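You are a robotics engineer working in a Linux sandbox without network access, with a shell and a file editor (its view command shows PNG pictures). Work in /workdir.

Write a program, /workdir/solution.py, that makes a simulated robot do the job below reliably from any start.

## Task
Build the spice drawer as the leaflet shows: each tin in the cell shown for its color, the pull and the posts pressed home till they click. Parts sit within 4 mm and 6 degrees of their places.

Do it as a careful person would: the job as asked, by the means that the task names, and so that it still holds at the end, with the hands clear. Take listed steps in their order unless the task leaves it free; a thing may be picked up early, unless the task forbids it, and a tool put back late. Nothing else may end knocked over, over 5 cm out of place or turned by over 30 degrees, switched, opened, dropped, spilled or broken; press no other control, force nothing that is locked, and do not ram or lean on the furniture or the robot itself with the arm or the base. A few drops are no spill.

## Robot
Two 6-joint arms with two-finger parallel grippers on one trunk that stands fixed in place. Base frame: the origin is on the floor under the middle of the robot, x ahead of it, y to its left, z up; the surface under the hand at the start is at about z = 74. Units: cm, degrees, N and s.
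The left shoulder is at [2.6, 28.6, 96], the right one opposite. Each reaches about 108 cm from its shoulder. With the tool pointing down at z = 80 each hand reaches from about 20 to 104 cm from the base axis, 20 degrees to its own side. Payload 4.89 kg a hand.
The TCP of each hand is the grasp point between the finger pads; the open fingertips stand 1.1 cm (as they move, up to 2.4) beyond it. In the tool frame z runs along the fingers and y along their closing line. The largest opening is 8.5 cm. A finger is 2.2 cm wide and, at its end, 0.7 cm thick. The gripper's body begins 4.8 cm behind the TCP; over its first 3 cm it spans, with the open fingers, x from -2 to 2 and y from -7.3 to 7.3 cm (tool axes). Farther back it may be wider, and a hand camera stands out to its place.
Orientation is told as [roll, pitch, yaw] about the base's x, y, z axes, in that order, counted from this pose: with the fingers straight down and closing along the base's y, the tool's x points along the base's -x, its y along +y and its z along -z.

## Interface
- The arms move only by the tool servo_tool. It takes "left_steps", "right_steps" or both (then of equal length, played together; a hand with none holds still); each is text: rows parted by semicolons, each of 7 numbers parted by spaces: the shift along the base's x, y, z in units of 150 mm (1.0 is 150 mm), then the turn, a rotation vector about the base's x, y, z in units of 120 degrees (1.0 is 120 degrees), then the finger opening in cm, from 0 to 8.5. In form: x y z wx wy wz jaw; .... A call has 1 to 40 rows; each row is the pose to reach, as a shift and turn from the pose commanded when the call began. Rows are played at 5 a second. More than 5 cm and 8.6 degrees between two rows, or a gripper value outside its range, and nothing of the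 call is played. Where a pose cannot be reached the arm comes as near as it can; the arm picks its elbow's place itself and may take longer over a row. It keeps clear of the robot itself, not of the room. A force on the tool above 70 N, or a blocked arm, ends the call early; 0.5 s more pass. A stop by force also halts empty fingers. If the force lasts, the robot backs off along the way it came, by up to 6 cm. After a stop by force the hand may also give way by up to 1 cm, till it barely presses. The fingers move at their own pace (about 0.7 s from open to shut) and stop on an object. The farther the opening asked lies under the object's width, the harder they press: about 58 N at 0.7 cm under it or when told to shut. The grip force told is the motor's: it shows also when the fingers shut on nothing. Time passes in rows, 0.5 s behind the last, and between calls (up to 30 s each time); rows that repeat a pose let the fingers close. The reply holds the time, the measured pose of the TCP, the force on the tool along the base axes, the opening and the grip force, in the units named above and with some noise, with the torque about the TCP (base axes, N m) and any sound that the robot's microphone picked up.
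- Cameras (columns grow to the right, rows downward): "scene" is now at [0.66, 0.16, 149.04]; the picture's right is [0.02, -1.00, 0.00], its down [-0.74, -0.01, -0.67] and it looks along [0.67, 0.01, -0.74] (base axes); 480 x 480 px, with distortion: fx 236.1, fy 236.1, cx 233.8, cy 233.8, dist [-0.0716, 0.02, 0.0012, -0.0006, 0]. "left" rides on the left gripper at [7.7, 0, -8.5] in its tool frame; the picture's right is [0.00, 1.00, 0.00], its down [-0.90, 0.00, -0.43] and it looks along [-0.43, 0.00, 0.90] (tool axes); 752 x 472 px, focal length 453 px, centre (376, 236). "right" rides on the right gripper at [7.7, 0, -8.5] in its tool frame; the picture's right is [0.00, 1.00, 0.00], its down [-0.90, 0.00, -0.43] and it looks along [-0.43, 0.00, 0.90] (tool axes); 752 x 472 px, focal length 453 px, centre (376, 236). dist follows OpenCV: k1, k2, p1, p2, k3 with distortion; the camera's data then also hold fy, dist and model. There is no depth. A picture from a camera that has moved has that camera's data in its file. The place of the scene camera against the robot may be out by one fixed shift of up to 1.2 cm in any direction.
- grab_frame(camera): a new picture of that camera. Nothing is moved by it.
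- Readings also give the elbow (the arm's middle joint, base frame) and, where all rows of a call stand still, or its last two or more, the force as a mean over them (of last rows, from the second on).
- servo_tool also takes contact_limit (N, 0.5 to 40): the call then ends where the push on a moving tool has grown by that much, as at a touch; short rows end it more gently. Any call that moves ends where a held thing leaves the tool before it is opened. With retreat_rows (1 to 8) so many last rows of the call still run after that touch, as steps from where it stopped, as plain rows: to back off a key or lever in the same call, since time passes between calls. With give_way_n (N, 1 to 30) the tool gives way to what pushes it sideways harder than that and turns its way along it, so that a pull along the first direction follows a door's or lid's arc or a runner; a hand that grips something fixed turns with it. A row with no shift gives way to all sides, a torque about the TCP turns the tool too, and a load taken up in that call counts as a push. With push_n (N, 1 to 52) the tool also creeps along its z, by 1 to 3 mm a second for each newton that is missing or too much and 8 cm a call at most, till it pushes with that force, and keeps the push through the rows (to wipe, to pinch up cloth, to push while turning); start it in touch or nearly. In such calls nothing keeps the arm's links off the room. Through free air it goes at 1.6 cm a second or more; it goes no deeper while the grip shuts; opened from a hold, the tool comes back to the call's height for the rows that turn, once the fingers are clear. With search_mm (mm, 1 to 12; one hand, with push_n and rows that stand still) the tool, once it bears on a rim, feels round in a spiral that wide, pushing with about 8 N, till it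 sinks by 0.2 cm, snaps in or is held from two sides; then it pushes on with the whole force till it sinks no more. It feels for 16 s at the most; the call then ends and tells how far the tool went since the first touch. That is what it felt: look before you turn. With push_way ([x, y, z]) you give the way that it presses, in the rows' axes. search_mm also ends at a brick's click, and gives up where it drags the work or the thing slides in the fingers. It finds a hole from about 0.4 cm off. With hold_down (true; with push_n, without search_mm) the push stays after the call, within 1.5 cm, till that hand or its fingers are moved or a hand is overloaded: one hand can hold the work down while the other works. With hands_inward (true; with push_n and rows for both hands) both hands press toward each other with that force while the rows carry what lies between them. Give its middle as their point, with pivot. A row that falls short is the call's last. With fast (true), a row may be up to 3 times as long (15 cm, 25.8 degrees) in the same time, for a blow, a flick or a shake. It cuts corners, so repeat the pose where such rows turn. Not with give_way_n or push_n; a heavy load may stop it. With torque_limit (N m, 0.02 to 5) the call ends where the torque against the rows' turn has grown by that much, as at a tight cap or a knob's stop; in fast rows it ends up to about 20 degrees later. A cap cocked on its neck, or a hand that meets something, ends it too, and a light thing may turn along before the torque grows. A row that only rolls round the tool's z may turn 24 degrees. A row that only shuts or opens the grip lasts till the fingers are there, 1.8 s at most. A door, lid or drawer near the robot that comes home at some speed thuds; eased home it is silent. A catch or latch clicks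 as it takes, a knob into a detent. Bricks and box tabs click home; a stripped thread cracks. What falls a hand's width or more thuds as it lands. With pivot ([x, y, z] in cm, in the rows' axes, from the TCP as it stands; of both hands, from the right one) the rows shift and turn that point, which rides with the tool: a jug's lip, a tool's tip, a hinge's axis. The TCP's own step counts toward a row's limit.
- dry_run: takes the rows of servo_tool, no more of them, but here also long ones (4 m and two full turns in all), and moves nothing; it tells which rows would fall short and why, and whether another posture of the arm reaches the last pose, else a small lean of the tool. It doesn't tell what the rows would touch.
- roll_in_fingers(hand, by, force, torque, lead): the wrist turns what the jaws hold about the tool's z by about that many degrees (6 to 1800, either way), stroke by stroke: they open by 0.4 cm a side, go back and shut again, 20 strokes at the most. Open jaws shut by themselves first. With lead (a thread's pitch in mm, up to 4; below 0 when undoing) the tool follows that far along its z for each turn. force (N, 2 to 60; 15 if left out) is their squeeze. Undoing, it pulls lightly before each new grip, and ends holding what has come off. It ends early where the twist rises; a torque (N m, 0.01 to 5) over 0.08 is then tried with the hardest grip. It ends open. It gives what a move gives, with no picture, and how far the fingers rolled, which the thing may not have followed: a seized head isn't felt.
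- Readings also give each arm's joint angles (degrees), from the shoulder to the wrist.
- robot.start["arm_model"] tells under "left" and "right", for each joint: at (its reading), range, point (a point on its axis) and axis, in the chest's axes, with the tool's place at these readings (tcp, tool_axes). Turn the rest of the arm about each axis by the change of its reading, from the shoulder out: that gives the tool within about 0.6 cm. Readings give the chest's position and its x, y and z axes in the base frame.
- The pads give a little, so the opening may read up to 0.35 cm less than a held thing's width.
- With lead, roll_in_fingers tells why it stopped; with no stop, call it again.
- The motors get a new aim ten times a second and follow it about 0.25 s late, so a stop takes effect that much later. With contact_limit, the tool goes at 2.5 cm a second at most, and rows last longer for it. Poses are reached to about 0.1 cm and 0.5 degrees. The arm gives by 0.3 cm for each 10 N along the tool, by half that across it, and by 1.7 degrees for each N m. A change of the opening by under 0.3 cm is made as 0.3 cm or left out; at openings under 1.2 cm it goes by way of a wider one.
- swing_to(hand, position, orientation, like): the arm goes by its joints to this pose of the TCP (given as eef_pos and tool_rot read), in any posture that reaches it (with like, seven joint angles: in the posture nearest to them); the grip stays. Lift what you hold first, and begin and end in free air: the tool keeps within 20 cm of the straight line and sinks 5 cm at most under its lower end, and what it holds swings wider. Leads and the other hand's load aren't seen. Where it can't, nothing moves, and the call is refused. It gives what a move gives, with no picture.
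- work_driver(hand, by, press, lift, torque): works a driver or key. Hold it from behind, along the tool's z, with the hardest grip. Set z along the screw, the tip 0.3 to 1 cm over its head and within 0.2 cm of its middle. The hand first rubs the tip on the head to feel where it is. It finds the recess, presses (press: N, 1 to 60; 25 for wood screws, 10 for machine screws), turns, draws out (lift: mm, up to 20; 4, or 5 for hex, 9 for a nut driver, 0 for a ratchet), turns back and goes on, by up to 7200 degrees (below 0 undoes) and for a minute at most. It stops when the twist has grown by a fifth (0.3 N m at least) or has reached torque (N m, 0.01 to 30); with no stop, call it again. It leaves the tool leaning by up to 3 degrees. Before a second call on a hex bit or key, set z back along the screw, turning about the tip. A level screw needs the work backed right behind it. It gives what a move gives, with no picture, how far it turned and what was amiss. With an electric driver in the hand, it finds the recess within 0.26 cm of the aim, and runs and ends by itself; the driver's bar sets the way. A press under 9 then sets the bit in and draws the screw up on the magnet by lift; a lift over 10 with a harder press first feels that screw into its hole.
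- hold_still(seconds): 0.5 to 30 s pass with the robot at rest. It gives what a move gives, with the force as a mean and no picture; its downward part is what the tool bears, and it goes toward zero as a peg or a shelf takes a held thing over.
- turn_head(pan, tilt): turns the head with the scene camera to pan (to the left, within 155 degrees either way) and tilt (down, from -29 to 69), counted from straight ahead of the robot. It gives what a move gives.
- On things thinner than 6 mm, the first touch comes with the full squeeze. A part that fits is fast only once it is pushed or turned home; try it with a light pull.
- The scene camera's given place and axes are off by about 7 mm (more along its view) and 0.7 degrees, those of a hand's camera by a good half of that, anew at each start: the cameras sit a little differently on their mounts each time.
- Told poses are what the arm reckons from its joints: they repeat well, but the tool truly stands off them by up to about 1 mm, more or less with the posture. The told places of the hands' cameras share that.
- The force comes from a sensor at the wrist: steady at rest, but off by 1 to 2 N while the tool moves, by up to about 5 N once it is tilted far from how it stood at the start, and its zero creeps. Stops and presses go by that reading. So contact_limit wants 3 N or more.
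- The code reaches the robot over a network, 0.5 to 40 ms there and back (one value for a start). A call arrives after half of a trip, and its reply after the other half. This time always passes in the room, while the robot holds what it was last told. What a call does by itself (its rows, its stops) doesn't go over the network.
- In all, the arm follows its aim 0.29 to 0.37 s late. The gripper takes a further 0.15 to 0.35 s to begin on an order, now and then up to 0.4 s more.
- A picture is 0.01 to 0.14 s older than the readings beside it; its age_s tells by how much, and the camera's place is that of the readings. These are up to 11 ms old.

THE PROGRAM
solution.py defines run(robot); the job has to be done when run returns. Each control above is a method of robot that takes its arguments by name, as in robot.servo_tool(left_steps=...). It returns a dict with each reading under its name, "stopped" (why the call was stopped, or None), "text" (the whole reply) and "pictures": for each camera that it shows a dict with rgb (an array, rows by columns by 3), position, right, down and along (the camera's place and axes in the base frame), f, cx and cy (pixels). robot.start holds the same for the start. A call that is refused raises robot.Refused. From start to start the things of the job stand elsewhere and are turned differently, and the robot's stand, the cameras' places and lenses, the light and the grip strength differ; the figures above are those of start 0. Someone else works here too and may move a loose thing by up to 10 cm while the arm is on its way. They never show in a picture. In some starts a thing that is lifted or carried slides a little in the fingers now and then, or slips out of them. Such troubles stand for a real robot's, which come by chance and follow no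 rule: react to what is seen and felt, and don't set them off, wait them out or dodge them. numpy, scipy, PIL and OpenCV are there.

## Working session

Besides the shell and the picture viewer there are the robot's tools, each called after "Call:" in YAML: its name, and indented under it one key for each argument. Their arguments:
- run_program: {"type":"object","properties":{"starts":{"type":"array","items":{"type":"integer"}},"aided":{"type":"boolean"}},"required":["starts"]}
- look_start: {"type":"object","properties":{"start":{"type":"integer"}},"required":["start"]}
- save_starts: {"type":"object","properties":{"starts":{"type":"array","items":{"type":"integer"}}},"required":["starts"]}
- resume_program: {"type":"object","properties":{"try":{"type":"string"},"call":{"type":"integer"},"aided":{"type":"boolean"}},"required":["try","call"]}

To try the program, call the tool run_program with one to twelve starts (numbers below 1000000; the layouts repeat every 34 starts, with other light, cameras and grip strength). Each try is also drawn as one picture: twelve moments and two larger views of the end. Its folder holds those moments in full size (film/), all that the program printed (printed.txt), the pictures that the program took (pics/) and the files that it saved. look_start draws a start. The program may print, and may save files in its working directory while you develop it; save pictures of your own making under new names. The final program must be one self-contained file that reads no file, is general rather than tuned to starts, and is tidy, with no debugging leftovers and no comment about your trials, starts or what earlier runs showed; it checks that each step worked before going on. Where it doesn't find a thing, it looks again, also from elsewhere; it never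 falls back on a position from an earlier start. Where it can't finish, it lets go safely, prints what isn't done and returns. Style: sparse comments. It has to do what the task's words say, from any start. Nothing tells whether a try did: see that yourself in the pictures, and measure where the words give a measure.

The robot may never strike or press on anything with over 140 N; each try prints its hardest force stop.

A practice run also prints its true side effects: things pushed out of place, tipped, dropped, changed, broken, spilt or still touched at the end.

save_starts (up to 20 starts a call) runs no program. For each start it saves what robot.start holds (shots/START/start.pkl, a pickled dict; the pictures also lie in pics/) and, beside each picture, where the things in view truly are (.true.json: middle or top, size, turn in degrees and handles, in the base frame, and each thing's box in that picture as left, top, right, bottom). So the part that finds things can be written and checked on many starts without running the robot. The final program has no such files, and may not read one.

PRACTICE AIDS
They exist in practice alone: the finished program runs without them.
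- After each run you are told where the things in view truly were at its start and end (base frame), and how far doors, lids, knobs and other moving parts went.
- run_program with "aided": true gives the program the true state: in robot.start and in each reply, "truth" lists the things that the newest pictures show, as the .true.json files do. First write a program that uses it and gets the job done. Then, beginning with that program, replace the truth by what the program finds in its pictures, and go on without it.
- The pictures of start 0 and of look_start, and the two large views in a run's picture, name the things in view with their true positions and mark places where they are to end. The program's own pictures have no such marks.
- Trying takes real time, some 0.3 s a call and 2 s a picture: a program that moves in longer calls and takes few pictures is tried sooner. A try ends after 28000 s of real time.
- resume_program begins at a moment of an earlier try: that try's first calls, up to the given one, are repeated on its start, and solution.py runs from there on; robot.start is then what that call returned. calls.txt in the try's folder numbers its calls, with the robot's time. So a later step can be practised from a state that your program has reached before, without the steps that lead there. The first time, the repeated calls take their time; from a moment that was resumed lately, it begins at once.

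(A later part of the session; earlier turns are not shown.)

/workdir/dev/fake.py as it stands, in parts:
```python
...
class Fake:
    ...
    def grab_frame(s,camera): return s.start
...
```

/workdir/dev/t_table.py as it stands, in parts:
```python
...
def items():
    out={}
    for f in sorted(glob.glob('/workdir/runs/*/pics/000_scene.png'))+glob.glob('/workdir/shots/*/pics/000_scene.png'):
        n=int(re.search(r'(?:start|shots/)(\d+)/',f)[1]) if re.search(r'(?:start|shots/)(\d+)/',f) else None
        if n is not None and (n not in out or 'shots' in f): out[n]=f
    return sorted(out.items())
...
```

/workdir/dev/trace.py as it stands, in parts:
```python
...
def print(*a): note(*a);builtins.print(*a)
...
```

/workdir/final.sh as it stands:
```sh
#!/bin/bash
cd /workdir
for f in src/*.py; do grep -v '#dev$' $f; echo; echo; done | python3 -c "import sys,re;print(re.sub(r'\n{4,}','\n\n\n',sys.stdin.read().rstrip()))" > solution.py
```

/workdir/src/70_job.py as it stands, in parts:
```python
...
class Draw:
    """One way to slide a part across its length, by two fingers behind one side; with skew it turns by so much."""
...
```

View /workdir/tmp/v201.png

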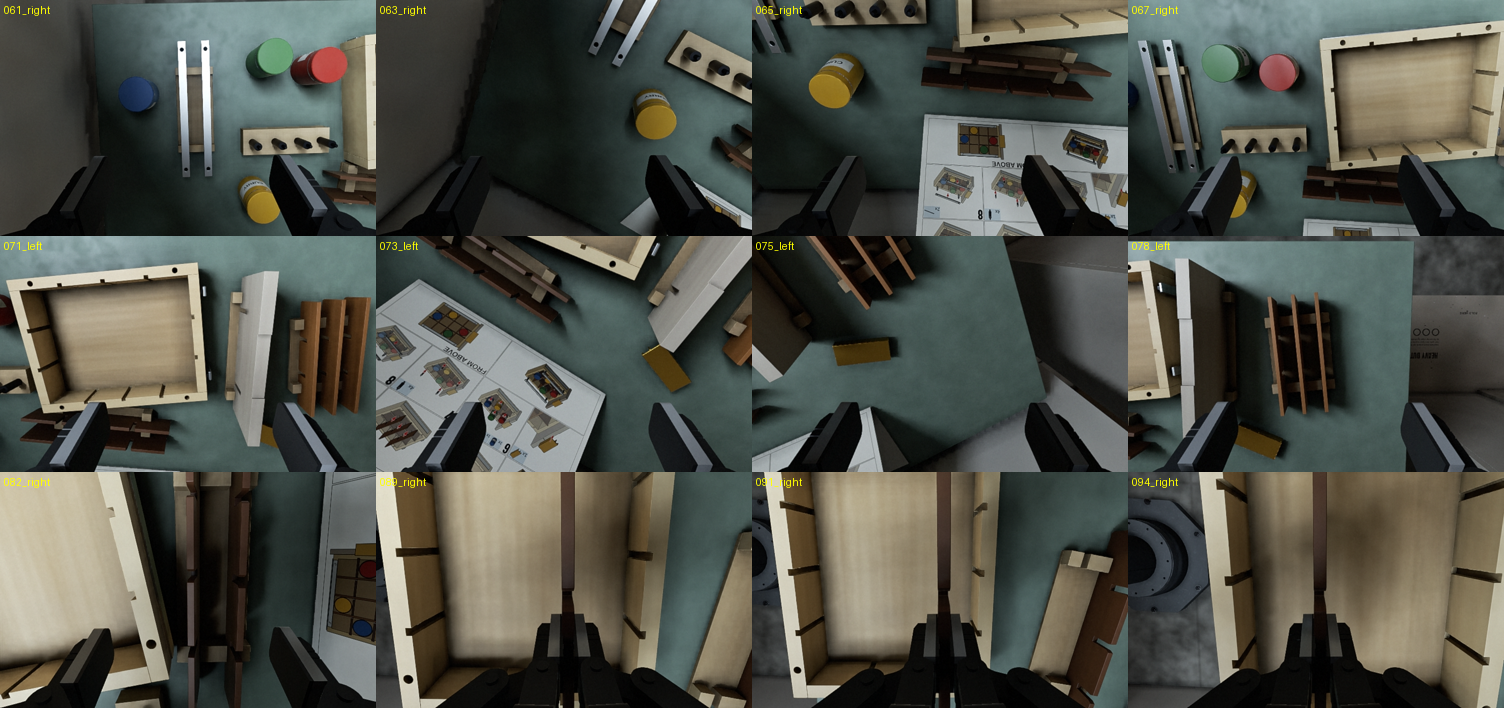

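```bash
cd /workdir/runs; python3 - <<'E'
from PIL import Image, ImageDraw
import glob
W=Image.new('RGB',(1504,1180))
for r,s in enumerate((195,198,204,194,203)):
    fs=[f for f in sorted(glob.glob(f'/workdir/runs/040_start{s}/pics/*.png'),key=lambda f:int(f.split('/')[-1].split('_')[0]))]
    for i,f in enumerate([fs[-6],fs[-5],fs[-4],fs[-3]]):
        im=Image.open(f).convert('RGB').resize((376,236))
        ImageDraw.Draw(im).text((4,4),f'{s} '+f.split('/')[-1],fill=(255,255,0))
        W.paste(im,(i*376,r*236))
W.save('/workdir/tmp/vend.png')
E
sed -n 229,300p /workdir/src/70_job.py; sed -n 581,650p /workdir/src/70_job.py
```

```text
    def take(self, move):
        arm, part = move.arm, move.part
        if not part.at_home:
            self.tried.append(part.pose @ move.grip)
        self.use(arm)
        planner = self.planner(arm)
        hovers = (backed(part.pose @ move.grip, HOVER + more) for more in (4, 2, 0))
        if not self.go(arm, (T for T in hovers if planner.free(T, WIDE, 0.3)), planner):
            if not self.go(arm, [backed(part.pose @ move.grip, HOVER)], planner, move.jaw):
                raise Trouble("no way to the " + part.shape.name)
        if part.upright:
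            self.sight(part, arm.look())
        goal = part.pose @ move.grip
        if np.any(np.less(self.planner(arm, [part]).room(goal, move.jaw), (-0.5, -0.25))):
            raise Trouble("no room for the fingers at the " + part.shape.name)
        self.current = move
        arm.move(backed(goal, move.depth + 1.5), move.jaw, step=1.5, rest=1)
        if arm.play(arm.line(arm.now, goal, 0.5) + [goal], contact_limit=5) or gap(arm.now, goal)[0] < 0.2:
            arm.grip(0)
        if not move.holding:
            part.misses += 1
            raise Trouble("the fingers missed the " + part.shape.name)
        move.grip = inv(part.pose) @ arm.now
        if part.at_home:
            arm.move(backed(arm.now, move.how.lift + 1.5), step=0.8)
        elif self.stuck(move, backed(arm.now, move.how.entry + 1.5)):
            self.let_go(move)
            raise Trouble("the %s is stuck" % part.shape.name)
        self.check_hold(move)

    @staticmethod
    def stuck(move, goal):
        """Lifts the held part to the goal; where something heavy comes along, it goes back down and tells so."""
        arm, start = move.arm, move.arm.now
        if arm.move(goal, step=0.5, rest=1, contact_limit=7) or not arm.stopped or not move.holding:
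            return False
        note("  STUCK", arm.force)  #dev
        arm.lower(start[2, 3], 10)
        return True

    @staticmethod
    def check_hold(move):
        if not move.holding:
            move.part.pose = move.arm.now @ inv(move.grip)
            raise Trouble("the %s slipped out of the fingers" % move.shape.name)

    def in_hand(self, move, view):
        """The pose of the held part; where it has plainly slid in the fingers, the grip is set right."""
        shape, turn = move.shape, bool(move.shape.period)
        square = pose(yaw=angles(move.grip @ DOWN)[0] * (not turn))
        guess = view.hand @ inv(move.grip) @ square
        firm = Fit(shape, guess, [view], (0.1 if turn else 0.35, 0.25, 0, 0, 0, 0.6 * turn),
                   spread=(0.01 if turn else 0.15, 0.1, 0.01, 0, 0, 0.2 * turn))
        slid = Fit(shape, guess, [view], (1.5, 0.25, 2.0, 0, 8, 0.5 * turn))
        note("in hand", view.number, "q %.2f n %d" % (firm.quality, firm.seen), untwist(inv(guess) @ firm.pose)[[0, 1, 5]], "loose %.2f" % slid.quality, untwist(inv(guess) @ slid.pose)[[0, 2, 4]])  #dev
        margin = 0.12 if move.tries > 1 else 0.33
        if slid.quality > firm.quality + margin and np.greater(gap(guess, slid.pose), (0.5, 2.5)).any():
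            note("  SLID")  #dev
            move.grip = square @ inv(slid.pose) @ view.hand
            firm = slid
        if shape is PULL and pull_reversed(view, firm.pose):
            move.reverse()
            raise Trouble("the pull is held back to front")
        return firm.pose @ inv(square)

    def carry(self, move, goals):
        there = self.go(move.arm, goals, self.carrier(move), move.width, holding=True)
        self.check_hold(move)
        if not there:
            raise Trouble("no way on with the " + move.shape.name)

    def let_go(self, move):
    def stages(self):
        """The leaflet's steps, each with the shapes and seats of its parts."""
        front = pose((-15.48, 0, 6.0), -90)
        return [[(LONG, pose((0, y, 0))) for y in ROWS],
                [(SHORT, pose((x, 0, 0), 90)) for x in COLUMNS],
                [(FRONT, front)],
                [(PULL, front @ pose((0, -PULL_CHANNEL, -0.05)))],
                [(TINS[colour], pose((*self.plan[colour], 2.4))) for colour in TINS],
                [(POST, pose((x, y, 4.8))) for x, y in HOLES],
                [(RAIL, pose((0, y, 4.6))) for y in (-10.4, 10.4)]]

    def free_hand(self):
        """After a trouble, leaves the hand empty and above the things."""
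        move = self.current
        if move and move.holding:
            with contextlib.suppress(Trouble):
                self.set_down(move)
        if self.current:
            if move.holding:
                move.arm.lower(TABLE_Z, 4, step=0.5)
                move.part.pose = move.arm.now @ inv(move.grip)
            self.let_go(move)

    def fit(self, holds):
        for m in holds: note("chose", m.shape.name, m.arm.name, round(m.cost, 1), "w", m.width, "grip", m.grip[:3, 3], angles(m.grip @ DOWN), "at", angles((m.part.pose if m.meeting is None else m.meeting) @ m.grip @ DOWN), round(m.jaw, 1), m.drop)  #dev
        self.take(holds[0])
        for giver, taker in zip(holds, holds[1:]):
            self.hand_over(giver, taker)
        self.put(holds[-1])

    def fit_all(self, stage):
        """Fits the parts of one step; a part that can't be got hold of waits for the others."""
        troubles = 0
        while stage:
            (shape, seat), holds = stage[0], None
            note("=====", shape.name)  #dev
            try:
                holds = self.choose(shape, seat)
                self.fit(holds)
                stage = stage[1:]
            except Trouble as trouble:
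                note("TROUBLE", trouble)  #dev
                troubles += 1
                self.free_hand()
                if troubles > 8:
                    raise
                print("Looking again: %s." % trouble)
                self.look_again(shape)
                stage = stage if holds else stage[1:] + stage[:1]

    def build(self):
        self.look_round()
        for stage in self.stages():
            self.fit_all(stage)


def run(robot):
    job = Job(robot)
    try:
        job.build()
        print("The spice drawer is built.")
    except Exception as trouble:
        note(traceback.format_exc())  #dev
        with contextlib.suppress(Trouble):
            job.free_hand()
        left = [shape.name for shape, count in STOCK.items() for _ in range(count - len(job.seated(shape)))]
        print("Stopped: %s. Not fitted: %s." % (trouble, ", ".join(left)))
    for arm in job.arms:
        with contextlib.suppress(Trouble):
            job.park(arm)
```

View /workdir/tmp/vend.png

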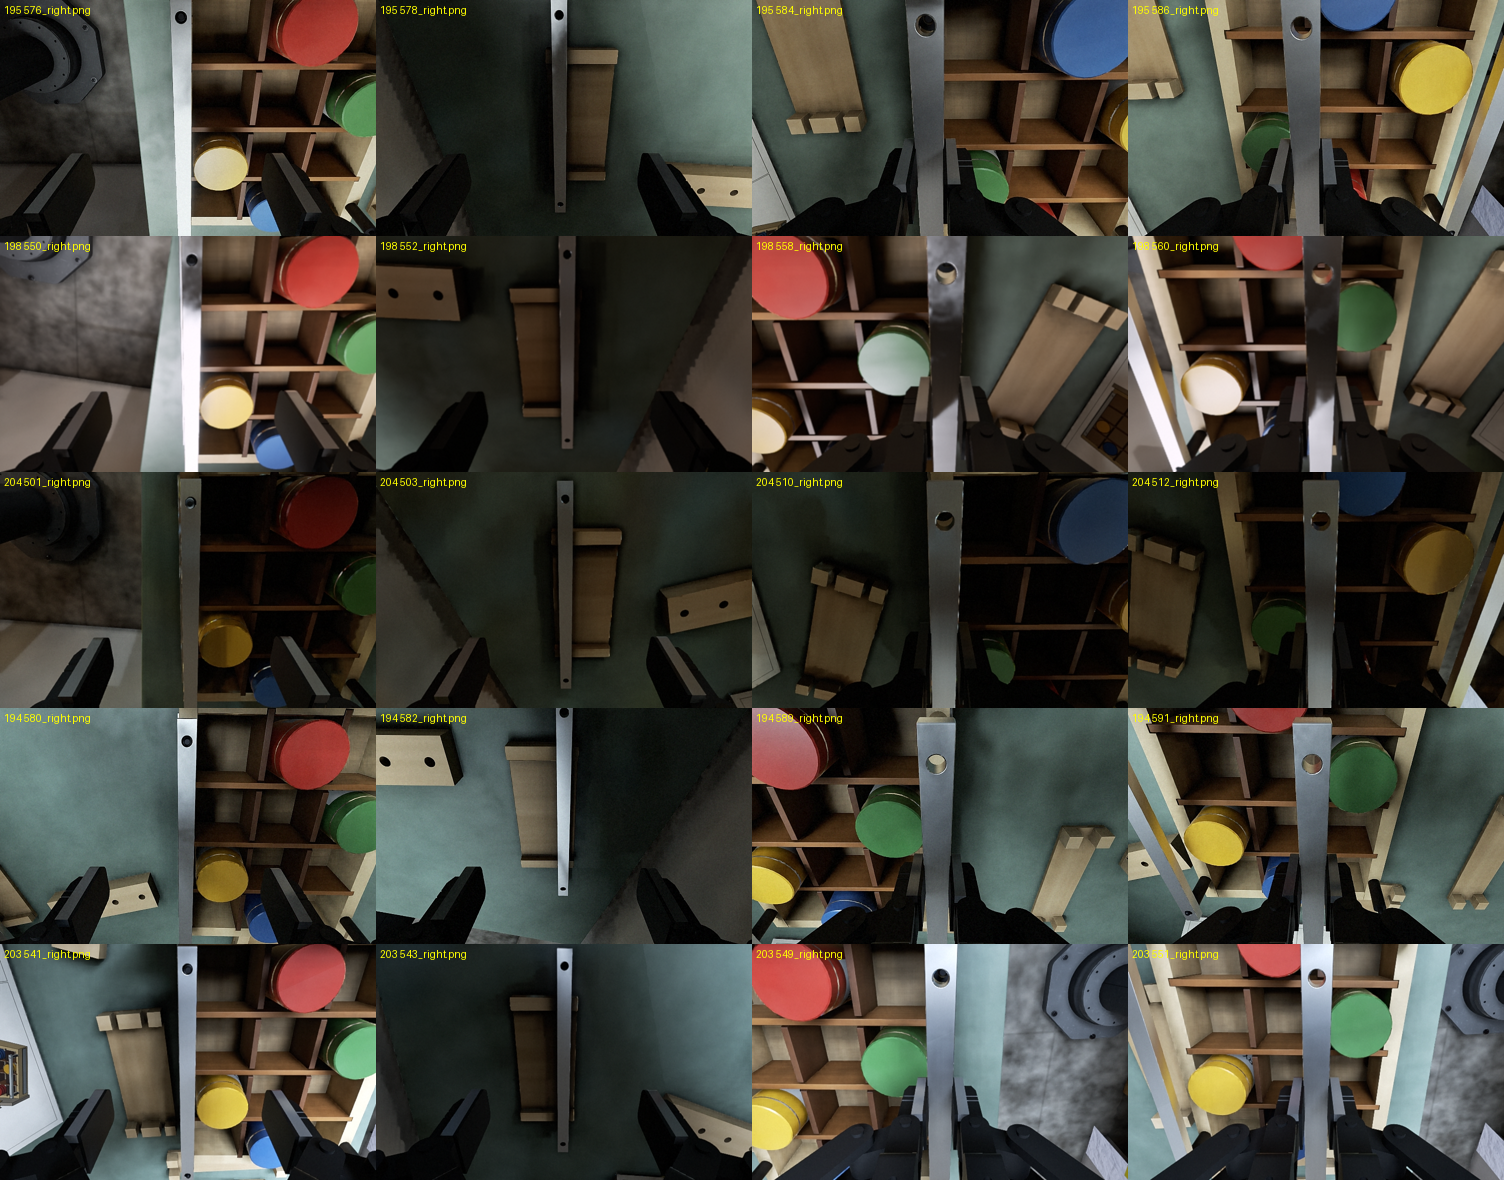

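```bash
cd /workdir; cp solution.py tmp/solution_040.py; cat > solution.py <<'E'
def run(robot):
    s = robot.start
    print(s.get("text"))
    r = robot.grab_frame(camera="scene")
    for t in r.get("truth", []):
        if "box" in str(t.get("name", "")) or "long" in str(t.get("name", "")):
            print(t)
E
```

```text
(no output)
```

Call:
resume_program:
  try: "040_start201"
  call: 70
  aided: true

```text
start 201: the program ran to its end; ended at 193 s after 1 calls; force stops 0; side effects: sp long0 is still touched; picture: runs/041_start201/film.png
truly, at the start (base frame, cm): spice drawer box middle [75.7, 5.3, 77.1], turned -85.0 degrees; long divider middle [95.2, 0.9, 77.3], turned -93.0 degrees; long divider middle [98.8, 0.8, 77.3], turned -93.0 degrees; short divider middle [78.3, 45.7, 77.3], turned 5.0 degrees; short divider middle [78.7, 41.9, 77.3], turned 5.0 degrees; short divider middle [79.0, 38.1, 77.3], turned 5.0 degrees; slotted drawer front middle [77.6, 27.0, 80.6], turned -91.0 degrees; paprika tin middle [70.7, -17.1, 77.9], turned -97.0 degrees; basil tin middle [69.2, -25.6, 77.9], turned -119.0 degrees; curry tin middle [94.1, -26.9, 77.9], turned -73.0 degrees; salt tin middle [74.8, -47.6, 77.9], turned 80.0 degrees; gallery rail middle [77.9, -35.9, 76.1], turned 1.0 degrees; gallery rail middle [78.0, -40.1, 76.1], turned 1.0 degrees; edge pull middle [95.8, 33.3, 74.9], turned 157.0 degrees; rail post middle [83.8, -14.8, 78.1], turned -89.0 degrees; rail post middle [83.9, -19.0, 78.1], turned -89.0 degrees
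truly, at the end (base frame, cm): spice drawer box middle [69.0, 6.6, 77.1], turned -86.0 degrees; long divider middle [91.0, 0.2, 80.6], turned -96.0 degrees; long divider middle [94.5, -0.8, 77.3], turned -97.0 degrees; short divider middle [78.3, 45.7, 77.3], turned 5.0 degrees; short divider middle [78.7, 41.9, 77.3], turned 5.0 degrees; short divider middle [79.0, 38.1, 77.3], turned 5.0 degrees; slotted drawer front middle [77.6, 27.0, 80.6], turned -91.0 degrees; paprika tin middle [70.7, -17.1, 77.9], turned -97.0 degrees; curry tin middle [94.1, -26.9, 77.9], turned -73.0 degrees; edge pull middle [95.8, 33.3, 74.9], turned 157.0 degrees; rail post middle [83.8, -14.8, 78.1], turned -89.0 degrees; rail post middle [83.9, -19.0, 78.1], turned -89.0 degrees; rail post middle [84.0, -23.2, 78.1], turned -89.0 degrees; slotted rest middle [92.8, -0.1, 75.2], turned -97.0 degrees; drilled block middle [84.0, -21.1, 75.2], turned -89.0 degrees; drawer leaflet middle [114.7, 6.0, 87.3], turned -95.0 degrees
t: 192.6
left_eef_pos: [39.99, 41.96, 105.92]
left_tool_rot: [0.1, 0.0, -0.2]
left_contact_force: [0.3, -0.1, 0.3]
left_wrist_torque: [-0.01, 0.01, -0.01]
left_gripper_width: 8.52
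left_gripper_force: 0.0
left_joint angles: [-23.1, -24.7, 0.0, 121.3, 96.7, 90.1, -23.3]
left_elbow: [-10.0, 34.4, 134.59]
right_eef_pos: [90.64, -2.63, 83.12]
right_tool_rot: [0.0, 15.0, -96.1]
right_contact_force: [-0.5, -0.9, -1.4]
right_wrist_torque: [0.17, -0.05, -0.04]
right_gripper_width: 0.6
right_gripper_force: 40.3
right_joint angles: [13.0, 71.5, 0.0, 24.1, 100.6, 75.8, 109.7]
right_elbow: [45.1, -32.3, 109.5]
right joints allow a turn about the tool's z of: [60.0, -280.0]
chest position: [-0.02, 0.02, 96.01]
chest axes: [[1.0, 0.0, 0.0], [0.0, 1.0, 0.0], [0.0, 0.0, 1.0]]
head pan, tilt: [-1.3, 47.6]
{'name': 'spice drawer box', 'centre': [69.0, 6.6, 77.1], 'size': [30.0, 23.0, 6.2], 'yaw': -86.0, 'tilt': 0, 'foot_top_z': [74.0, 80.2]}
{'name': 'long divider', 'centre': [91.0, 0.2, 80.6], 'size': [26.7, 0.6, 5.4], 'yaw': -96.0, 'tilt': 0, 'foot_top_z': [77.9, 83.3]}
{'name': 'long divider', 'centre': [94.5, -0.8, 77.3], 'size': [26.7, 0.6, 5.4], 'yaw': -97.0, 'tilt': 1, 'foot_top_z': [74.6, 80.0]}
```

Call:
resume_program:
  try: "040_start201"
  call: 71
  aided: true

```text
start 201: the program ran to its end; ended at 195 s after 1 calls; force stops 0; side effects: sp long0 is still touched; picture: runs/042_start201/film.png
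truly, at the start (base frame, cm): spice drawer box middle [75.7, 5.3, 77.1], turned -85.0 degrees; long divider middle [95.2, 0.9, 77.3], turned -93.0 degrees; long divider middle [98.8, 0.8, 77.3], turned -93.0 degrees; short divider middle [78.3, 45.7, 77.3], turned 5.0 degrees; short divider middle [78.7, 41.9, 77.3], turned 5.0 degrees; short divider middle [79.0, 38.1, 77.3], turned 5.0 degrees; slotted drawer front middle [77.6, 27.0, 80.6], turned -91.0 degrees; paprika tin middle [70.7, -17.1, 77.9], turned -97.0 degrees; basil tin middle [69.2, -25.6, 77.9], turned -119.0 degrees; curry tin middle [94.1, -26.9, 77.9], turned -73.0 degrees; salt tin middle [74.8, -47.6, 77.9], turned 80.0 degrees; gallery rail middle [77.9, -35.9, 76.1], turned 1.0 degrees; gallery rail middle [78.0, -40.1, 76.1], turned 1.0 degrees; edge pull middle [95.8, 33.3, 74.9], turned 157.0 degrees; rail post middle [83.8, -14.8, 78.1], turned -89.0 degrees; rail post middle [83.9, -19.0, 78.1], turned -89.0 degrees
truly, at the end (base frame, cm): spice drawer box middle [69.0, 6.6, 77.1], turned -86.0 degrees; long divider middle [72.4, 4.5, 85.4], turned -85.0 degrees; long divider middle [94.5, -0.8, 77.3], turned -97.0 degrees; short divider middle [78.3, 45.7, 77.3], turned 5.0 degrees; short divider middle [78.7, 41.9, 77.3], turned 5.0 degrees; short divider middle [79.0, 38.1, 77.3], turned 5.0 degrees; slotted drawer front middle [77.6, 27.0, 80.6], turned -91.0 degrees; paprika tin middle [70.7, -17.1, 77.9], turned -97.0 degrees; basil tin middle [69.2, -25.6, 77.9], turned -119.0 degrees; curry tin middle [94.1, -26.9, 77.9], turned -73.0 degrees; gallery rail middle [77.9, -35.9, 76.1], turned 1.0 degrees; edge pull middle [95.8, 33.3, 74.9], turned 157.0 degrees; rail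 post middle [83.8, -14.8, 78.1], turned -89.0 degrees; rail post middle [83.9, -19.0, 78.1], turned -89.0 degrees; rail post middle [84.0, -23.2, 78.1], turned -89.0 degrees; rail post middle [84.1, -27.4, 78.1], turned -89.0 degrees
t: 195.2
left_eef_pos: [39.98, 41.96, 105.92]
left_tool_rot: [0.1, 0.0, -0.2]
left_contact_force: [0.4, 0.0, 0.2]
left_wrist_torque: [0.0, 0.02, -0.02]
left_gripper_width: 8.52
left_gripper_force: 0.0
left_joint angles: [-23.1, -24.7, 0.0, 121.3, 96.7, 90.1, -23.3]
left_elbow: [-10.0, 34.4, 134.59]
right_eef_pos: [72.63, 1.71, 87.93]
right_tool_rot: [-0.2, 15.0, -85.0]
right_contact_force: [-0.7, -0.2, -0.5]
right_wrist_torque: [0.02, -0.09, -0.03]
right_gripper_width: 0.6
right_gripper_force: 40.3
right_joint angles: [19.1, 44.6, 0.0, 68.7, 116.9, 75.4, 104.6]
right_elbow: [34.0, -31.6, 126.2]
right joints allow a turn about the tool's z of: [70.0, -280.0]
chest position: [-0.03, 0.02, 96.01]
chest axes: [[1.0, 0.0, 0.0], [0.0, 1.0, 0.0], [0.0, 0.0, 1.0]]
head pan, tilt: [-1.3, 47.6]
{'name': 'spice drawer box', 'centre': [69.0, 6.6, 77.1], 'size': [30.0, 23.0, 6.2], 'yaw': -86.0, 'tilt': 0, 'foot_top_z': [74.0, 80.2]}
{'name': 'long divider', 'centre': [72.4, 4.5, 85.4], 'size': [26.7, 0.6, 5.4], 'yaw': -85.0, 'tilt': 0, 'foot_top_z': [82.7, 88.1]}
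{'name': 'long divider', 'centre': [94.5, -0.8, 77.3], 'size': [26.7, 0.6, 5.4], 'yaw': -97.0, 'tilt': 0, 'foot_top_z': [74.6, 80.0]}
```

Call:
resume_program:
  try: "040_start201"
  call: 67
  aided: true

```text
start 201: the program ran to its end; ended at 186 s after 1 calls; force stops 0; side effects: none; picture: runs/043_start201/film.png
truly, at the start (base frame, cm): spice drawer box middle [75.7, 5.3, 77.1], turned -85.0 degrees; long divider middle [95.2, 0.9, 77.3], turned -93.0 degrees; long divider middle [98.8, 0.8, 77.3], turned -93.0 degrees; short divider middle [78.3, 45.7, 77.3], turned 5.0 degrees; short divider middle [78.7, 41.9, 77.3], turned 5.0 degrees; short divider middle [79.0, 38.1, 77.3], turned 5.0 degrees; slotted drawer front middle [77.6, 27.0, 80.6], turned -91.0 degrees; paprika tin middle [70.7, -17.1, 77.9], turned -97.0 degrees; basil tin middle [69.2, -25.6, 77.9], turned -119.0 degrees; curry tin middle [94.1, -26.9, 77.9], turned -73.0 degrees; salt tin middle [74.8, -47.6, 77.9], turned 80.0 degrees; gallery rail middle [77.9, -35.9, 76.1], turned 1.0 degrees; gallery rail middle [78.0, -40.1, 76.1], turned 1.0 degrees; edge pull middle [95.8, 33.3, 74.9], turned 157.0 degrees; rail post middle [83.8, -14.8, 78.1], turned -89.0 degrees; rail post middle [83.9, -19.0, 78.1], turned -89.0 degrees
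truly, at the end (base frame, cm): spice drawer box middle [69.0, 6.6, 77.1], turned -86.0 degrees; long divider middle [91.4, 0.1, 77.3], turned -96.0 degrees; long divider middle [95.2, -0.8, 77.3], turned -96.0 degrees; short divider middle [78.3, 45.7, 77.3], turned 5.0 degrees; short divider middle [78.7, 41.9, 77.3], turned 5.0 degrees; short divider middle [79.0, 38.1, 77.3], turned 5.0 degrees; slotted drawer front middle [77.6, 27.0, 80.6], turned -91.0 degrees; paprika tin middle [70.7, -17.1, 77.9], turned -97.0 degrees; curry tin middle [94.1, -26.9, 77.9], turned -73.0 degrees; edge pull middle [95.8, 33.3, 74.9], turned 157.0 degrees; rail post middle [83.8, -14.8, 78.1], turned -89.0 degrees; rail post middle [83.9, -19.0, 78.1], turned -89.0 degrees; rail post middle [84.0, -23.2, 78.1], turned -89.0 degrees; slotted rest middle [93.4, -0.1, 75.2], turned -96.0 degrees; drilled block middle [84.0, -21.1, 75.2], turned -89.0 degrees; drawer leaflet middle [114.7, 6.0, 87.3], turned -95.0 degrees
t: 186.2
left_eef_pos: [39.98, 41.96, 105.92]
left_tool_rot: [0.1, 0.0, -0.2]
left_contact_force: [0.0, -0.1, 0.7]
left_wrist_torque: [-0.02, -0.04, -0.01]
left_gripper_width: 8.52
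left_gripper_force: 0.0
left_joint angles: [-23.1, -24.7, 0.0, 121.3, 96.7, 90.1, -23.3]
left_elbow: [-10.0, 34.4, 134.59]
right_eef_pos: [90.65, -2.64, 83.86]
right_tool_rot: [0.0, 15.1, -95.5]
right_contact_force: [-0.7, -0.8, -0.6]
right_wrist_torque: [0.14, -0.08, -0.05]
right_gripper_width: 2.23
right_gripper_force: 0.0
right_joint angles: [13.0, 71.4, 0.0, 23.2, 99.5, 75.7, 109.1]
right_elbow: [45.1, -32.3, 109.5]
right joints allow a turn about the tool's z of: [60.0, -280.0]
chest position: [-0.02, 0.02, 96.01]
chest axes: [[1.0, 0.0, 0.0], [0.0, 1.0, 0.0], [0.0, 0.0, 1.0]]
head pan, tilt: [-1.3, 47.6]
{'name': 'spice drawer box', 'centre': [69.0, 6.6, 77.1], 'size': [30.0, 23.0, 6.2], 'yaw': -86.0, 'tilt': 0, 'foot_top_z': [74.0, 80.2]}
{'name': 'long divider', 'centre': [91.4, 0.1, 77.3], 'size': [26.7, 0.6, 5.4], 'yaw': -96.0, 'tilt': 8, 'foot_top_z': [74.6, 80.0]}
{'name': 'long divider', 'centre': [95.2, -0.8, 77.3], 'size': [26.7, 0.6, 5.4], 'yaw': -96.0, 'tilt': 0, 'foot_top_z': [74.6, 80.0]}
```

Call:
resume_program:
  try: "040_start201"
  call: 68
  aided: true

```text
start 201: the program ran to its end; ended at 189 s after 1 calls; force stops 0; side effects: none; picture: runs/044_start201/film.png
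truly, at the start (base frame, cm): spice drawer box middle [75.7, 5.3, 77.1], turned -85.0 degrees; long divider middle [95.2, 0.9, 77.3], turned -93.0 degrees; long divider middle [98.8, 0.8, 77.3], turned -93.0 degrees; short divider middle [78.3, 45.7, 77.3], turned 5.0 degrees; short divider middle [78.7, 41.9, 77.3], turned 5.0 degrees; short divider middle [79.0, 38.1, 77.3], turned 5.0 degrees; slotted drawer front middle [77.6, 27.0, 80.6], turned -91.0 degrees; paprika tin middle [70.7, -17.1, 77.9], turned -97.0 degrees; basil tin middle [69.2, -25.6, 77.9], turned -119.0 degrees; curry tin middle [94.1, -26.9, 77.9], turned -73.0 degrees; salt tin middle [74.8, -47.6, 77.9], turned 80.0 degrees; gallery rail middle [77.9, -35.9, 76.1], turned 1.0 degrees; gallery rail middle [78.0, -40.1, 76.1], turned 1.0 degrees; edge pull middle [95.8, 33.3, 74.9], turned 157.0 degrees; rail post middle [83.8, -14.8, 78.1], turned -89.0 degrees; rail post middle [83.9, -19.0, 78.1], turned -89.0 degrees
truly, at the end (base frame, cm): spice drawer box middle [69.0, 6.6, 77.1], turned -86.0 degrees; long divider middle [91.4, 0.1, 77.3], turned -96.0 degrees; long divider middle [95.2, -0.8, 77.3], turned -96.0 degrees; short divider middle [78.3, 45.7, 77.3], turned 5.0 degrees; short divider middle [78.7, 41.9, 77.3], turned 5.0 degrees; short divider middle [79.0, 38.1, 77.3], turned 5.0 degrees; slotted drawer front middle [77.6, 27.0, 80.6], turned -91.0 degrees; paprika tin middle [70.7, -17.1, 77.9], turned -97.0 degrees; curry tin middle [94.1, -26.9, 77.9], turned -73.0 degrees; edge pull middle [95.8, 33.3, 74.9], turned 157.0 degrees; rail post middle [83.8, -14.8, 78.1], turned -89.0 degrees; rail post middle [83.9, -19.0, 78.1], turned -89.0 degrees; rail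 post middle [84.0, -23.2, 78.1], turned -89.0 degrees; slotted rest middle [93.4, -0.1, 75.2], turned -96.0 degrees; drilled block middle [84.0, -21.1, 75.2], turned -89.0 degrees; drawer leaflet middle [114.7, 6.0, 87.3], turned -95.0 degrees
t: 188.9
left_eef_pos: [39.99, 41.96, 105.92]
left_tool_rot: [0.1, 0.0, -0.2]
left_contact_force: [0.3, 0.3, -0.3]
left_wrist_torque: [-0.06, 0.01, -0.01]
left_gripper_width: 8.52
left_gripper_force: 0.0
left_joint angles: [-23.1, -24.7, 0.0, 121.3, 96.7, 90.1, -23.3]
left_elbow: [-10.0, 34.4, 134.59]
right_eef_pos: [90.65, -2.63, 79.85]
right_tool_rot: [0.0, 15.0, -95.6]
right_contact_force: [-0.6, -0.1, -0.6]
right_wrist_torque: [0.05, -0.07, -0.02]
right_gripper_width: 2.23
right_gripper_force: 0.0
right_joint angles: [13.0, 73.0, 0.0, 25.9, 103.8, 75.8, 109.1]
right_elbow: [45.4, -32.2, 108.4]
right joints allow a turn about the tool's z of: [60.0, -280.0]
chest position: [-0.02, 0.02, 96.01]
chest axes: [[1.0, 0.0, 0.0], [0.0, 1.0, 0.0], [0.0, 0.0, 1.0]]
head pan, tilt: [-1.3, 47.6]
{'name': 'spice drawer box', 'centre': [69.0, 6.6, 77.1], 'size': [30.0, 23.0, 6.2], 'yaw': -86.0, 'tilt': 0, 'foot_top_z': [74.0, 80.2]}
{'name': 'long divider', 'centre': [91.4, 0.1, 77.3], 'size': [26.7, 0.6, 5.4], 'yaw': -96.0, 'tilt': 8, 'foot_top_z': [74.6, 80.0]}
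{'name': 'long divider', 'centre': [95.2, -0.8, 77.3], 'size': [26.7, 0.6, 5.4], 'yaw': -96.0, 'tilt': 0, 'foot_top_z': [74.6, 80.0]}
```

Call:
resume_program:
  try: "040_start201"
  call: 69
  aided: true

```text
start 201: the program ran to its end; ended at 191 s after 1 calls; force stops 0; side effects: sp long0 is still touched; picture: runs/045_start201/film.png
truly, at the start (base frame, cm): spice drawer box middle [75.7, 5.3, 77.1], turned -85.0 degrees; long divider middle [95.2, 0.9, 77.3], turned -93.0 degrees; long divider middle [98.8, 0.8, 77.3], turned -93.0 degrees; short divider middle [78.3, 45.7, 77.3], turned 5.0 degrees; short divider middle [78.7, 41.9, 77.3], turned 5.0 degrees; short divider middle [79.0, 38.1, 77.3], turned 5.0 degrees; slotted drawer front middle [77.6, 27.0, 80.6], turned -91.0 degrees; paprika tin middle [70.7, -17.1, 77.9], turned -97.0 degrees; basil tin middle [69.2, -25.6, 77.9], turned -119.0 degrees; curry tin middle [94.1, -26.9, 77.9], turned -73.0 degrees; salt tin middle [74.8, -47.6, 77.9], turned 80.0 degrees; gallery rail middle [77.9, -35.9, 76.1], turned 1.0 degrees; gallery rail middle [78.0, -40.1, 76.1], turned 1.0 degrees; edge pull middle [95.8, 33.3, 74.9], turned 157.0 degrees; rail post middle [83.8, -14.8, 78.1], turned -89.0 degrees; rail post middle [83.9, -19.0, 78.1], turned -89.0 degrees
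truly, at the end (base frame, cm): spice drawer box middle [69.0, 6.6, 77.1], turned -86.0 degrees; long divider middle [91.0, 0.2, 77.3], turned -96.0 degrees; long divider middle [94.5, -0.8, 77.3], turned -97.0 degrees; short divider middle [78.3, 45.7, 77.3], turned 5.0 degrees; short divider middle [78.7, 41.9, 77.3], turned 5.0 degrees; short divider middle [79.0, 38.1, 77.3], turned 5.0 degrees; slotted drawer front middle [77.6, 27.0, 80.6], turned -91.0 degrees; paprika tin middle [70.7, -17.1, 77.9], turned -97.0 degrees; curry tin middle [94.1, -26.9, 77.9], turned -73.0 degrees; edge pull middle [95.8, 33.3, 74.9], turned 157.0 degrees; rail post middle [83.8, -14.8, 78.1], turned -89.0 degrees; rail post middle [83.9, -19.0, 78.1], turned -89.0 degrees; rail post middle [84.0, -23.2, 78.1], turned -89.0 degrees; slotted rest middle [92.8, -0.1, 75.2], turned -97.0 degrees; drilled block middle [84.0, -21.1, 75.2], turned -89.0 degrees; drawer leaflet middle [114.7, 6.0, 87.3], turned -95.0 degrees
t: 190.9
left_eef_pos: [39.99, 41.96, 105.92]
left_tool_rot: [0.1, 0.0, -0.2]
left_contact_force: [0.4, -0.1, 0.2]
left_mean force: [0.19, 0.0, 0.17]
left_wrist_torque: [-0.01, 0.02, -0.01]
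left_gripper_width: 8.52
left_gripper_force: 0.0
left_joint angles: [-23.1, -24.7, 0.0, 121.3, 96.7, 90.1, -23.3]
left_elbow: [-10.01, 34.41, 134.6]
right_eef_pos: [90.65, -2.65, 79.85]
right_tool_rot: [0.0, 15.0, -96.1]
right_contact_force: [-0.6, 0.0, 0.2]
right_mean force: [-0.57, -0.09, 0.04]
right_wrist_torque: [-0.01, -0.04, -0.02]
right_gripper_width: 0.6
right_gripper_force: 40.2
right_joint angles: [13.0, 72.8, 0.0, 26.2, 104.1, 75.8, 109.7]
right_elbow: [45.41, -32.21, 108.51]
right joints allow a turn about the tool's z of: [60.0, -280.0]
chest position: [-0.02, 0.02, 96.01]
chest axes: [[1.0, 0.0, 0.0], [0.0, 1.0, 0.0], [0.0, 0.0, 1.0]]
head pan, tilt: [-1.3, 47.6]
{'name': 'spice drawer box', 'centre': [69.0, 6.6, 77.1], 'size': [30.0, 23.0, 6.2], 'yaw': -86.0, 'tilt': 0, 'foot_top_z': [74.0, 80.2]}
{'name': 'long divider', 'centre': [91.0, 0.2, 77.3], 'size': [26.7, 0.6, 5.4], 'yaw': -96.0, 'tilt': 0, 'foot_top_z': [74.6, 80.0]}
{'name': 'long divider', 'centre': [94.4, -0.8, 77.3], 'size': [26.7, 0.6, 5.4], 'yaw': -97.0, 'tilt': 1, 'foot_top_z': [74.6, 80.0]}
```

Call:
resume_program:
  try: "040_start201"
  call: 66
  aided: true

```text
start 201: the program ran to its end; ended at 185 s after 1 calls; force stops 0; side effects: none; picture: runs/046_start201/film.png
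truly, at the start (base frame, cm): spice drawer box middle [75.7, 5.3, 77.1], turned -85.0 degrees; long divider middle [95.2, 0.9, 77.3], turned -93.0 degrees; long divider middle [98.8, 0.8, 77.3], turned -93.0 degrees; short divider middle [78.3, 45.7, 77.3], turned 5.0 degrees; short divider middle [78.7, 41.9, 77.3], turned 5.0 degrees; short divider middle [79.0, 38.1, 77.3], turned 5.0 degrees; slotted drawer front middle [77.6, 27.0, 80.6], turned -91.0 degrees; paprika tin middle [70.7, -17.1, 77.9], turned -97.0 degrees; basil tin middle [69.2, -25.6, 77.9], turned -119.0 degrees; curry tin middle [94.1, -26.9, 77.9], turned -73.0 degrees; salt tin middle [74.8, -47.6, 77.9], turned 80.0 degrees; gallery rail middle [77.9, -35.9, 76.1], turned 1.0 degrees; gallery rail middle [78.0, -40.1, 76.1], turned 1.0 degrees; edge pull middle [95.8, 33.3, 74.9], turned 157.0 degrees; rail post middle [83.8, -14.8, 78.1], turned -89.0 degrees; rail post middle [83.9, -19.0, 78.1], turned -89.0 degrees
truly, at the end (base frame, cm): spice drawer box middle [75.7, 5.3, 77.1], turned -85.0 degrees; long divider middle [91.4, 0.1, 77.3], turned -96.0 degrees; long divider middle [95.2, -0.8, 77.3], turned -96.0 degrees; short divider middle [78.3, 45.7, 77.3], turned 5.0 degrees; short divider middle [78.7, 41.9, 77.3], turned 5.0 degrees; short divider middle [79.0, 38.1, 77.3], turned 5.0 degrees; slotted drawer front middle [77.6, 27.0, 80.6], turned -91.0 degrees; paprika tin middle [70.7, -17.1, 77.9], turned -97.0 degrees; curry tin middle [94.1, -26.9, 77.9], turned -73.0 degrees; edge pull middle [95.8, 33.3, 74.9], turned 157.0 degrees; rail post middle [83.8, -14.8, 78.1], turned -89.0 degrees; rail post middle [83.9, -19.0, 78.1], turned -89.0 degrees; rail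 post middle [84.0, -23.2, 78.1], turned -89.0 degrees; slotted rest middle [93.4, -0.1, 75.2], turned -96.0 degrees; drilled block middle [84.0, -21.1, 75.2], turned -89.0 degrees; drawer leaflet middle [114.7, 6.0, 87.3], turned -95.0 degrees
taken
{'name': 'spice drawer box', 'centre': [75.7, 5.3, 77.1], 'size': [30.0, 23.0, 6.2], 'yaw': -85.0, 'tilt': 0, 'foot_top_z': [74.0, 80.2]}
{'name': 'long divider', 'centre': [91.4, 0.1, 77.3], 'size': [26.7, 0.6, 5.4], 'yaw': -96.0, 'tilt': 8, 'foot_top_z': [74.6, 80.0]}
{'name': 'long divider', 'centre': [95.2, -0.8, 77.3], 'size': [26.7, 0.6, 5.4], 'yaw': -96.0, 'tilt': 0, 'foot_top_z': [74.6, 80.0]}
```

```bash
cd /workdir; ./final.sh; cmp solution.py tmp/solution_040.py && cmp solution.py runs/040_start204/solution.py && echo "restored: identical to the file run on 193-204"; python3 -m py_compile solution.py && wc -l solution.py
grep -n "^ROWS\|^COLUMNS\|^HOLES\|^PULL_CHANNEL" solution.py
cat > tmp/measure040.py <<'E'
import numpy as np
# box x y yaw | long x2 | short x3 | front | pull | rails x2 (x y yaw each) | tins red green yellow blue | posts (x y each)
D={
193:"76.2 5.5 -92|72.9 5 -92 79.5 4.9 -92|76.4 11.6 -1 76.2 5 -1 75.9 -1.6 -1|76.6 20.5 -92|76.6 21.3 -92|65.8 5.3 89 86.6 4.7 89|76.4 14.9 82.8 8.1 69.5 1.8 76 -4.9|86.2 -6.3 86.8 15.7",
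194:"68.8 -1.8 2|69.4 -5.1 -178 69.2 1.5 -178|69.3 -1.8 92 62.7 -2 92 75.9 -1.6 92|53.9 -2.2 2|53.1 -2.3 2|69.6 -12.2 2 69 8.6 -178|59.6 -2.1 65.8 4.8 72.9 -8.2 79.2 -1.5|80 8.9 58 8.3",
195:"69.9 6.3 -90|66.6 5.8 -90 73.2 5.8 -90|69.9 5.8 0 69.9 12.4 0 69.8 -.8 0|69.8 21.3 -90|69.8 22.1 -90|59.5 5.8 -90 80.3 5.9 90|70 15.8 76.5 9.1 63.2 2.5 69.8 -4.1|",
196:"76.5 3.6 -92|73.1 3.2 -92 79.7 3 -92|76.6 9.7 -2 76.2 -3.5 -2 76.4 3.1 -2|77 18.6 -92|77 19.4 -92|66.1 3.6 -92 86.9 2.7 88|76.8 13 83.1 6.2 69.8 .1 76.1 -6.7|65.7 -7.5 66.4 14.5",
197:"71.9 4.4 89|75.2 4.9 -91 68.6 5 -91|71.8 -1.6 -1 72 4.9 -2 72.1 11.6 -2|71.5 -10.5 89|71.5 -11.2 88|82.4 4.7 89 61.6 5.2 89|71.7 -4.8 65.1 1.9 78.6 8.1 72.3 14.9|61.8 16.2 61.2 -5.8",
198:"72.6 -7.8 -79|69.5 -8.9 -79 76 -7.7 -79|71.5 -1.8 11 73.9 -14.8 11 72.8 -8.4 11|69.7 6.9 -79|69.6 7.7 -79|62.5 -10.2 101 83 -6.4 101|70.8 1.4 78.5 -3.8 66.8 -12.9 74.5 -18|",
199:"72.4 -1.5 -94|69.1 -1.7 -94 75.7 -2.2 -94|72.8 4.6 -5 72.4 -2 -5 71.9 -8.5 -4|73.6 13.5 -94|73.7 14.3 -95|62 -1.1 86 82.8 -2.8 85|73.2 7.9 79.2 .8 65.6 -4.7 71.7 -11.8|61.2 -12.1 62.9 9.8",
200:"71.9 -1.3 -89|68.6 -1.8 -89 75.2 -1.8 -89|71.8 4.8 1 71.8 -1.9 1 72 -8.4 1|71.8 13.7 -89|71.8 14.4 -89|61.5 -1.9 -89 82.2 -1.7 91|71.8 8.1 78.5 1.6 65.4 -5.2 72 -11.6|61.6 -12.9 61.4 9.1",
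201:"69.1 6.6 -86|65.8 5.8 -86 72.4 6.3 -86|68.7 12.7 4 69.5 -.5 4 69.2 6.1 4|68.1 21.5 -86|68.1 22.3 -86|58.7 5.5 -87 79.5 6.8 93|68.5 16 75.4 9.9 62.7 2.4 69.7 -3.8|80.2 -4.2 78.8 17.7",
202:"68.6 4.9 -90|65.3 4.4 -90 71.9 4.4 -90|68.7 11 0 68.6 4.4 0 68.6 -2.2 0|68.6 19.9 -90|68.6 20.7 -90|58.3 4.5 -90 79 4.3 90|68.7 14.3 75.3 7.8 62 1.1 68.5 -5.5|79 -6.7 79.1 15.3",
203:"75.9 -5.1 86|79.2 -4.8 -94 72.6 -4.4 -94|75.5 -11.2 -4 75.9 -4.6 -4 76.3 2 -4|74.9 -20.1 86|74.8 -20.9 87|65.5 -3.9 86 86.3 -5.4 86|75.4 -14.7 69.1 -7.5 82.8 -1.8 76.7 5.1|66.3 7.1 64.8 -14.9",
204:"69.6 3.1 -85|66.4 2.3 -85 73 3 -85|69.6 2.7 5 69.1 9.2 5 70.2 -3.9 5|68.2 18.1 -85|68.2 18.9 -84|59.4 1.8 -85 80.1 3.7 95|68.9 12.6 75.9 6.6 63.4 -1.3 70.5 -7.1|60.3 -9.3"}
seats=[[(0,-3.3),(0,3.3)],[(-6.6,0),(0,0),(6.6,0)],[(-15.48,0)],[(-16.27,0)],[(0,-10.4),(0,10.4)],None,[(x,y) for x in(-11,11) for y in(-10.4,10.4)]]
tins=[(-9.9,0),(-3.3,6.6),(3.3,-6.6),(9.9,0)]
for s,t in D.items():
    g=[np.array(p.split(),float) for p in t.split('|')]
    bx,by,a=g[0]; c,n=np.cos(np.radians(a)),np.sin(np.radians(a))
    loc=lambda p:np.array([c*(p[0]-bx)+n*(p[1]-by)-0.5,-n*(p[0]-bx)+c*(p[1]-by)])
    d=[];turn=[]
    for k,v in enumerate(g[1:]):
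        for i,p in enumerate(v.reshape(-1,3 if k<5 else 2)):
            d.append(min(np.linalg.norm(loc(p)-q) for q in (seats[k] or [tins[i]])))
            if k<5: turn.append(abs((p[2]-a+45)%90-45))
    print(s,'worst %.1f mm, %.0f deg'%(10*max(d),max(turn)))
E
python3 tmp/measure040.py; cat runs/040_start*/printed.txt | sort | uniq -c
```

```text
restored: identical to the file run on 193-204
2198 solution.py
219:COLUMNS, ROWS = (-6.6, 0.0, 6.6), (-3.3, 3.3)
220:HOLES = [(x, y) for y in (-10.4, 10.4) for x in (-11.0, 11.0)]
221:PULL_CHANNEL = 0.69
193 worst 1.7 mm, 1 deg
194 worst 2.0 mm, 0 deg
195 worst 1.4 mm, 0 deg
196 worst 1.4 mm, 0 deg
197 worst 2.4 mm, 1 deg
198 worst 1.5 mm, 0 deg
199 worst 2.1 mm, 1 deg
200 worst 1.9 mm, 0 deg
201 worst 1.4 mm, 1 deg
202 worst 1.4 mm, 0 deg
203 worst 2.7 mm, 1 deg
204 worst 2.1 mm, 1 deg
      1 Looking again: the fingers missed the blue tin.
      1 Looking again: the fingers missed the pull.
      1 Looking again: the fingers missed the yellow tin.
      1 Looking again: the front slipped out of the fingers.
      2 Looking again: the long divider is not where it was.
      1 Looking again: the pull is not home.
      1 Looking again: the red tin slipped out of the fingers.
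      2 Looking again: the short divider slipped out of the fingers.
      1 Looking again: the yellow tin slipped out of the fingers.
     12 The spice drawer is built.
```

```bash
cd /workdir/runs; python3 - <<'E'
from PIL import Image, ImageDraw
import glob
W=Image.new('RGB',(1500,1000))
for r,s in enumerate(range(193,205)):
    best=sorted(glob.glob(f'/workdir/runs/040_start{s}/film/*.png'))[-1]
    im=Image.open(best).convert('RGB').crop((220,80,420,258)).resize((375,333),Image.LANCZOS)
    ImageDraw.Draw(im).text((4,4),str(s),fill=(255,255,0))
    W.paste(im,((r%4)*375,(r//4)*333))
W.save('/workdir/tmp/vend.png')
E
```

```text
(no output)
```

View /workdir/tmp/vend.png

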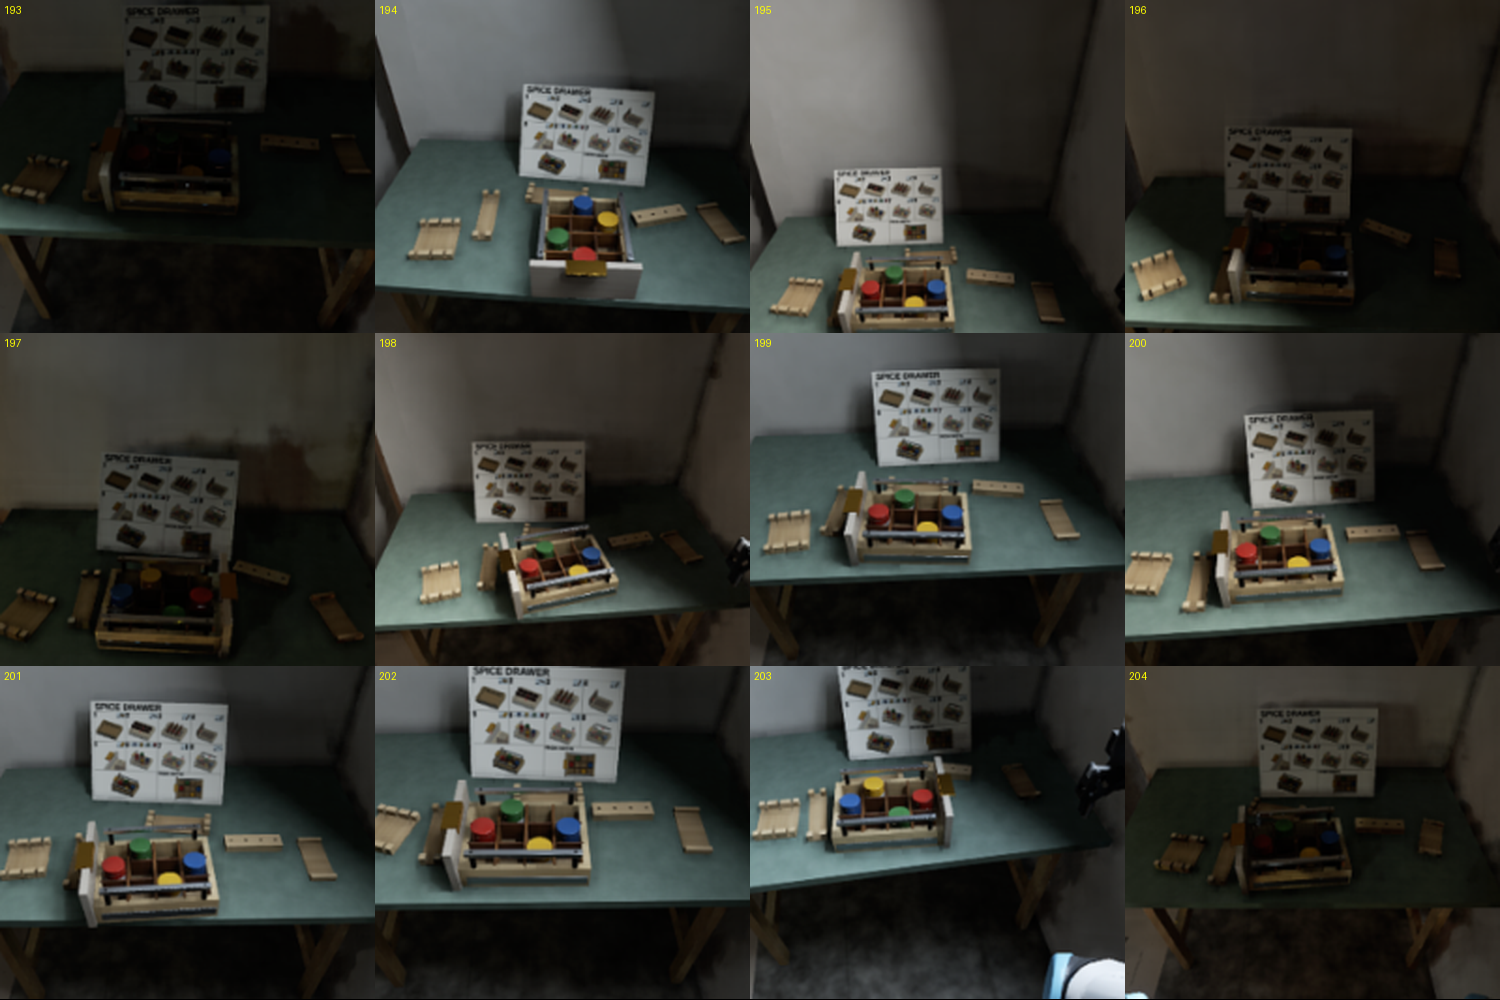

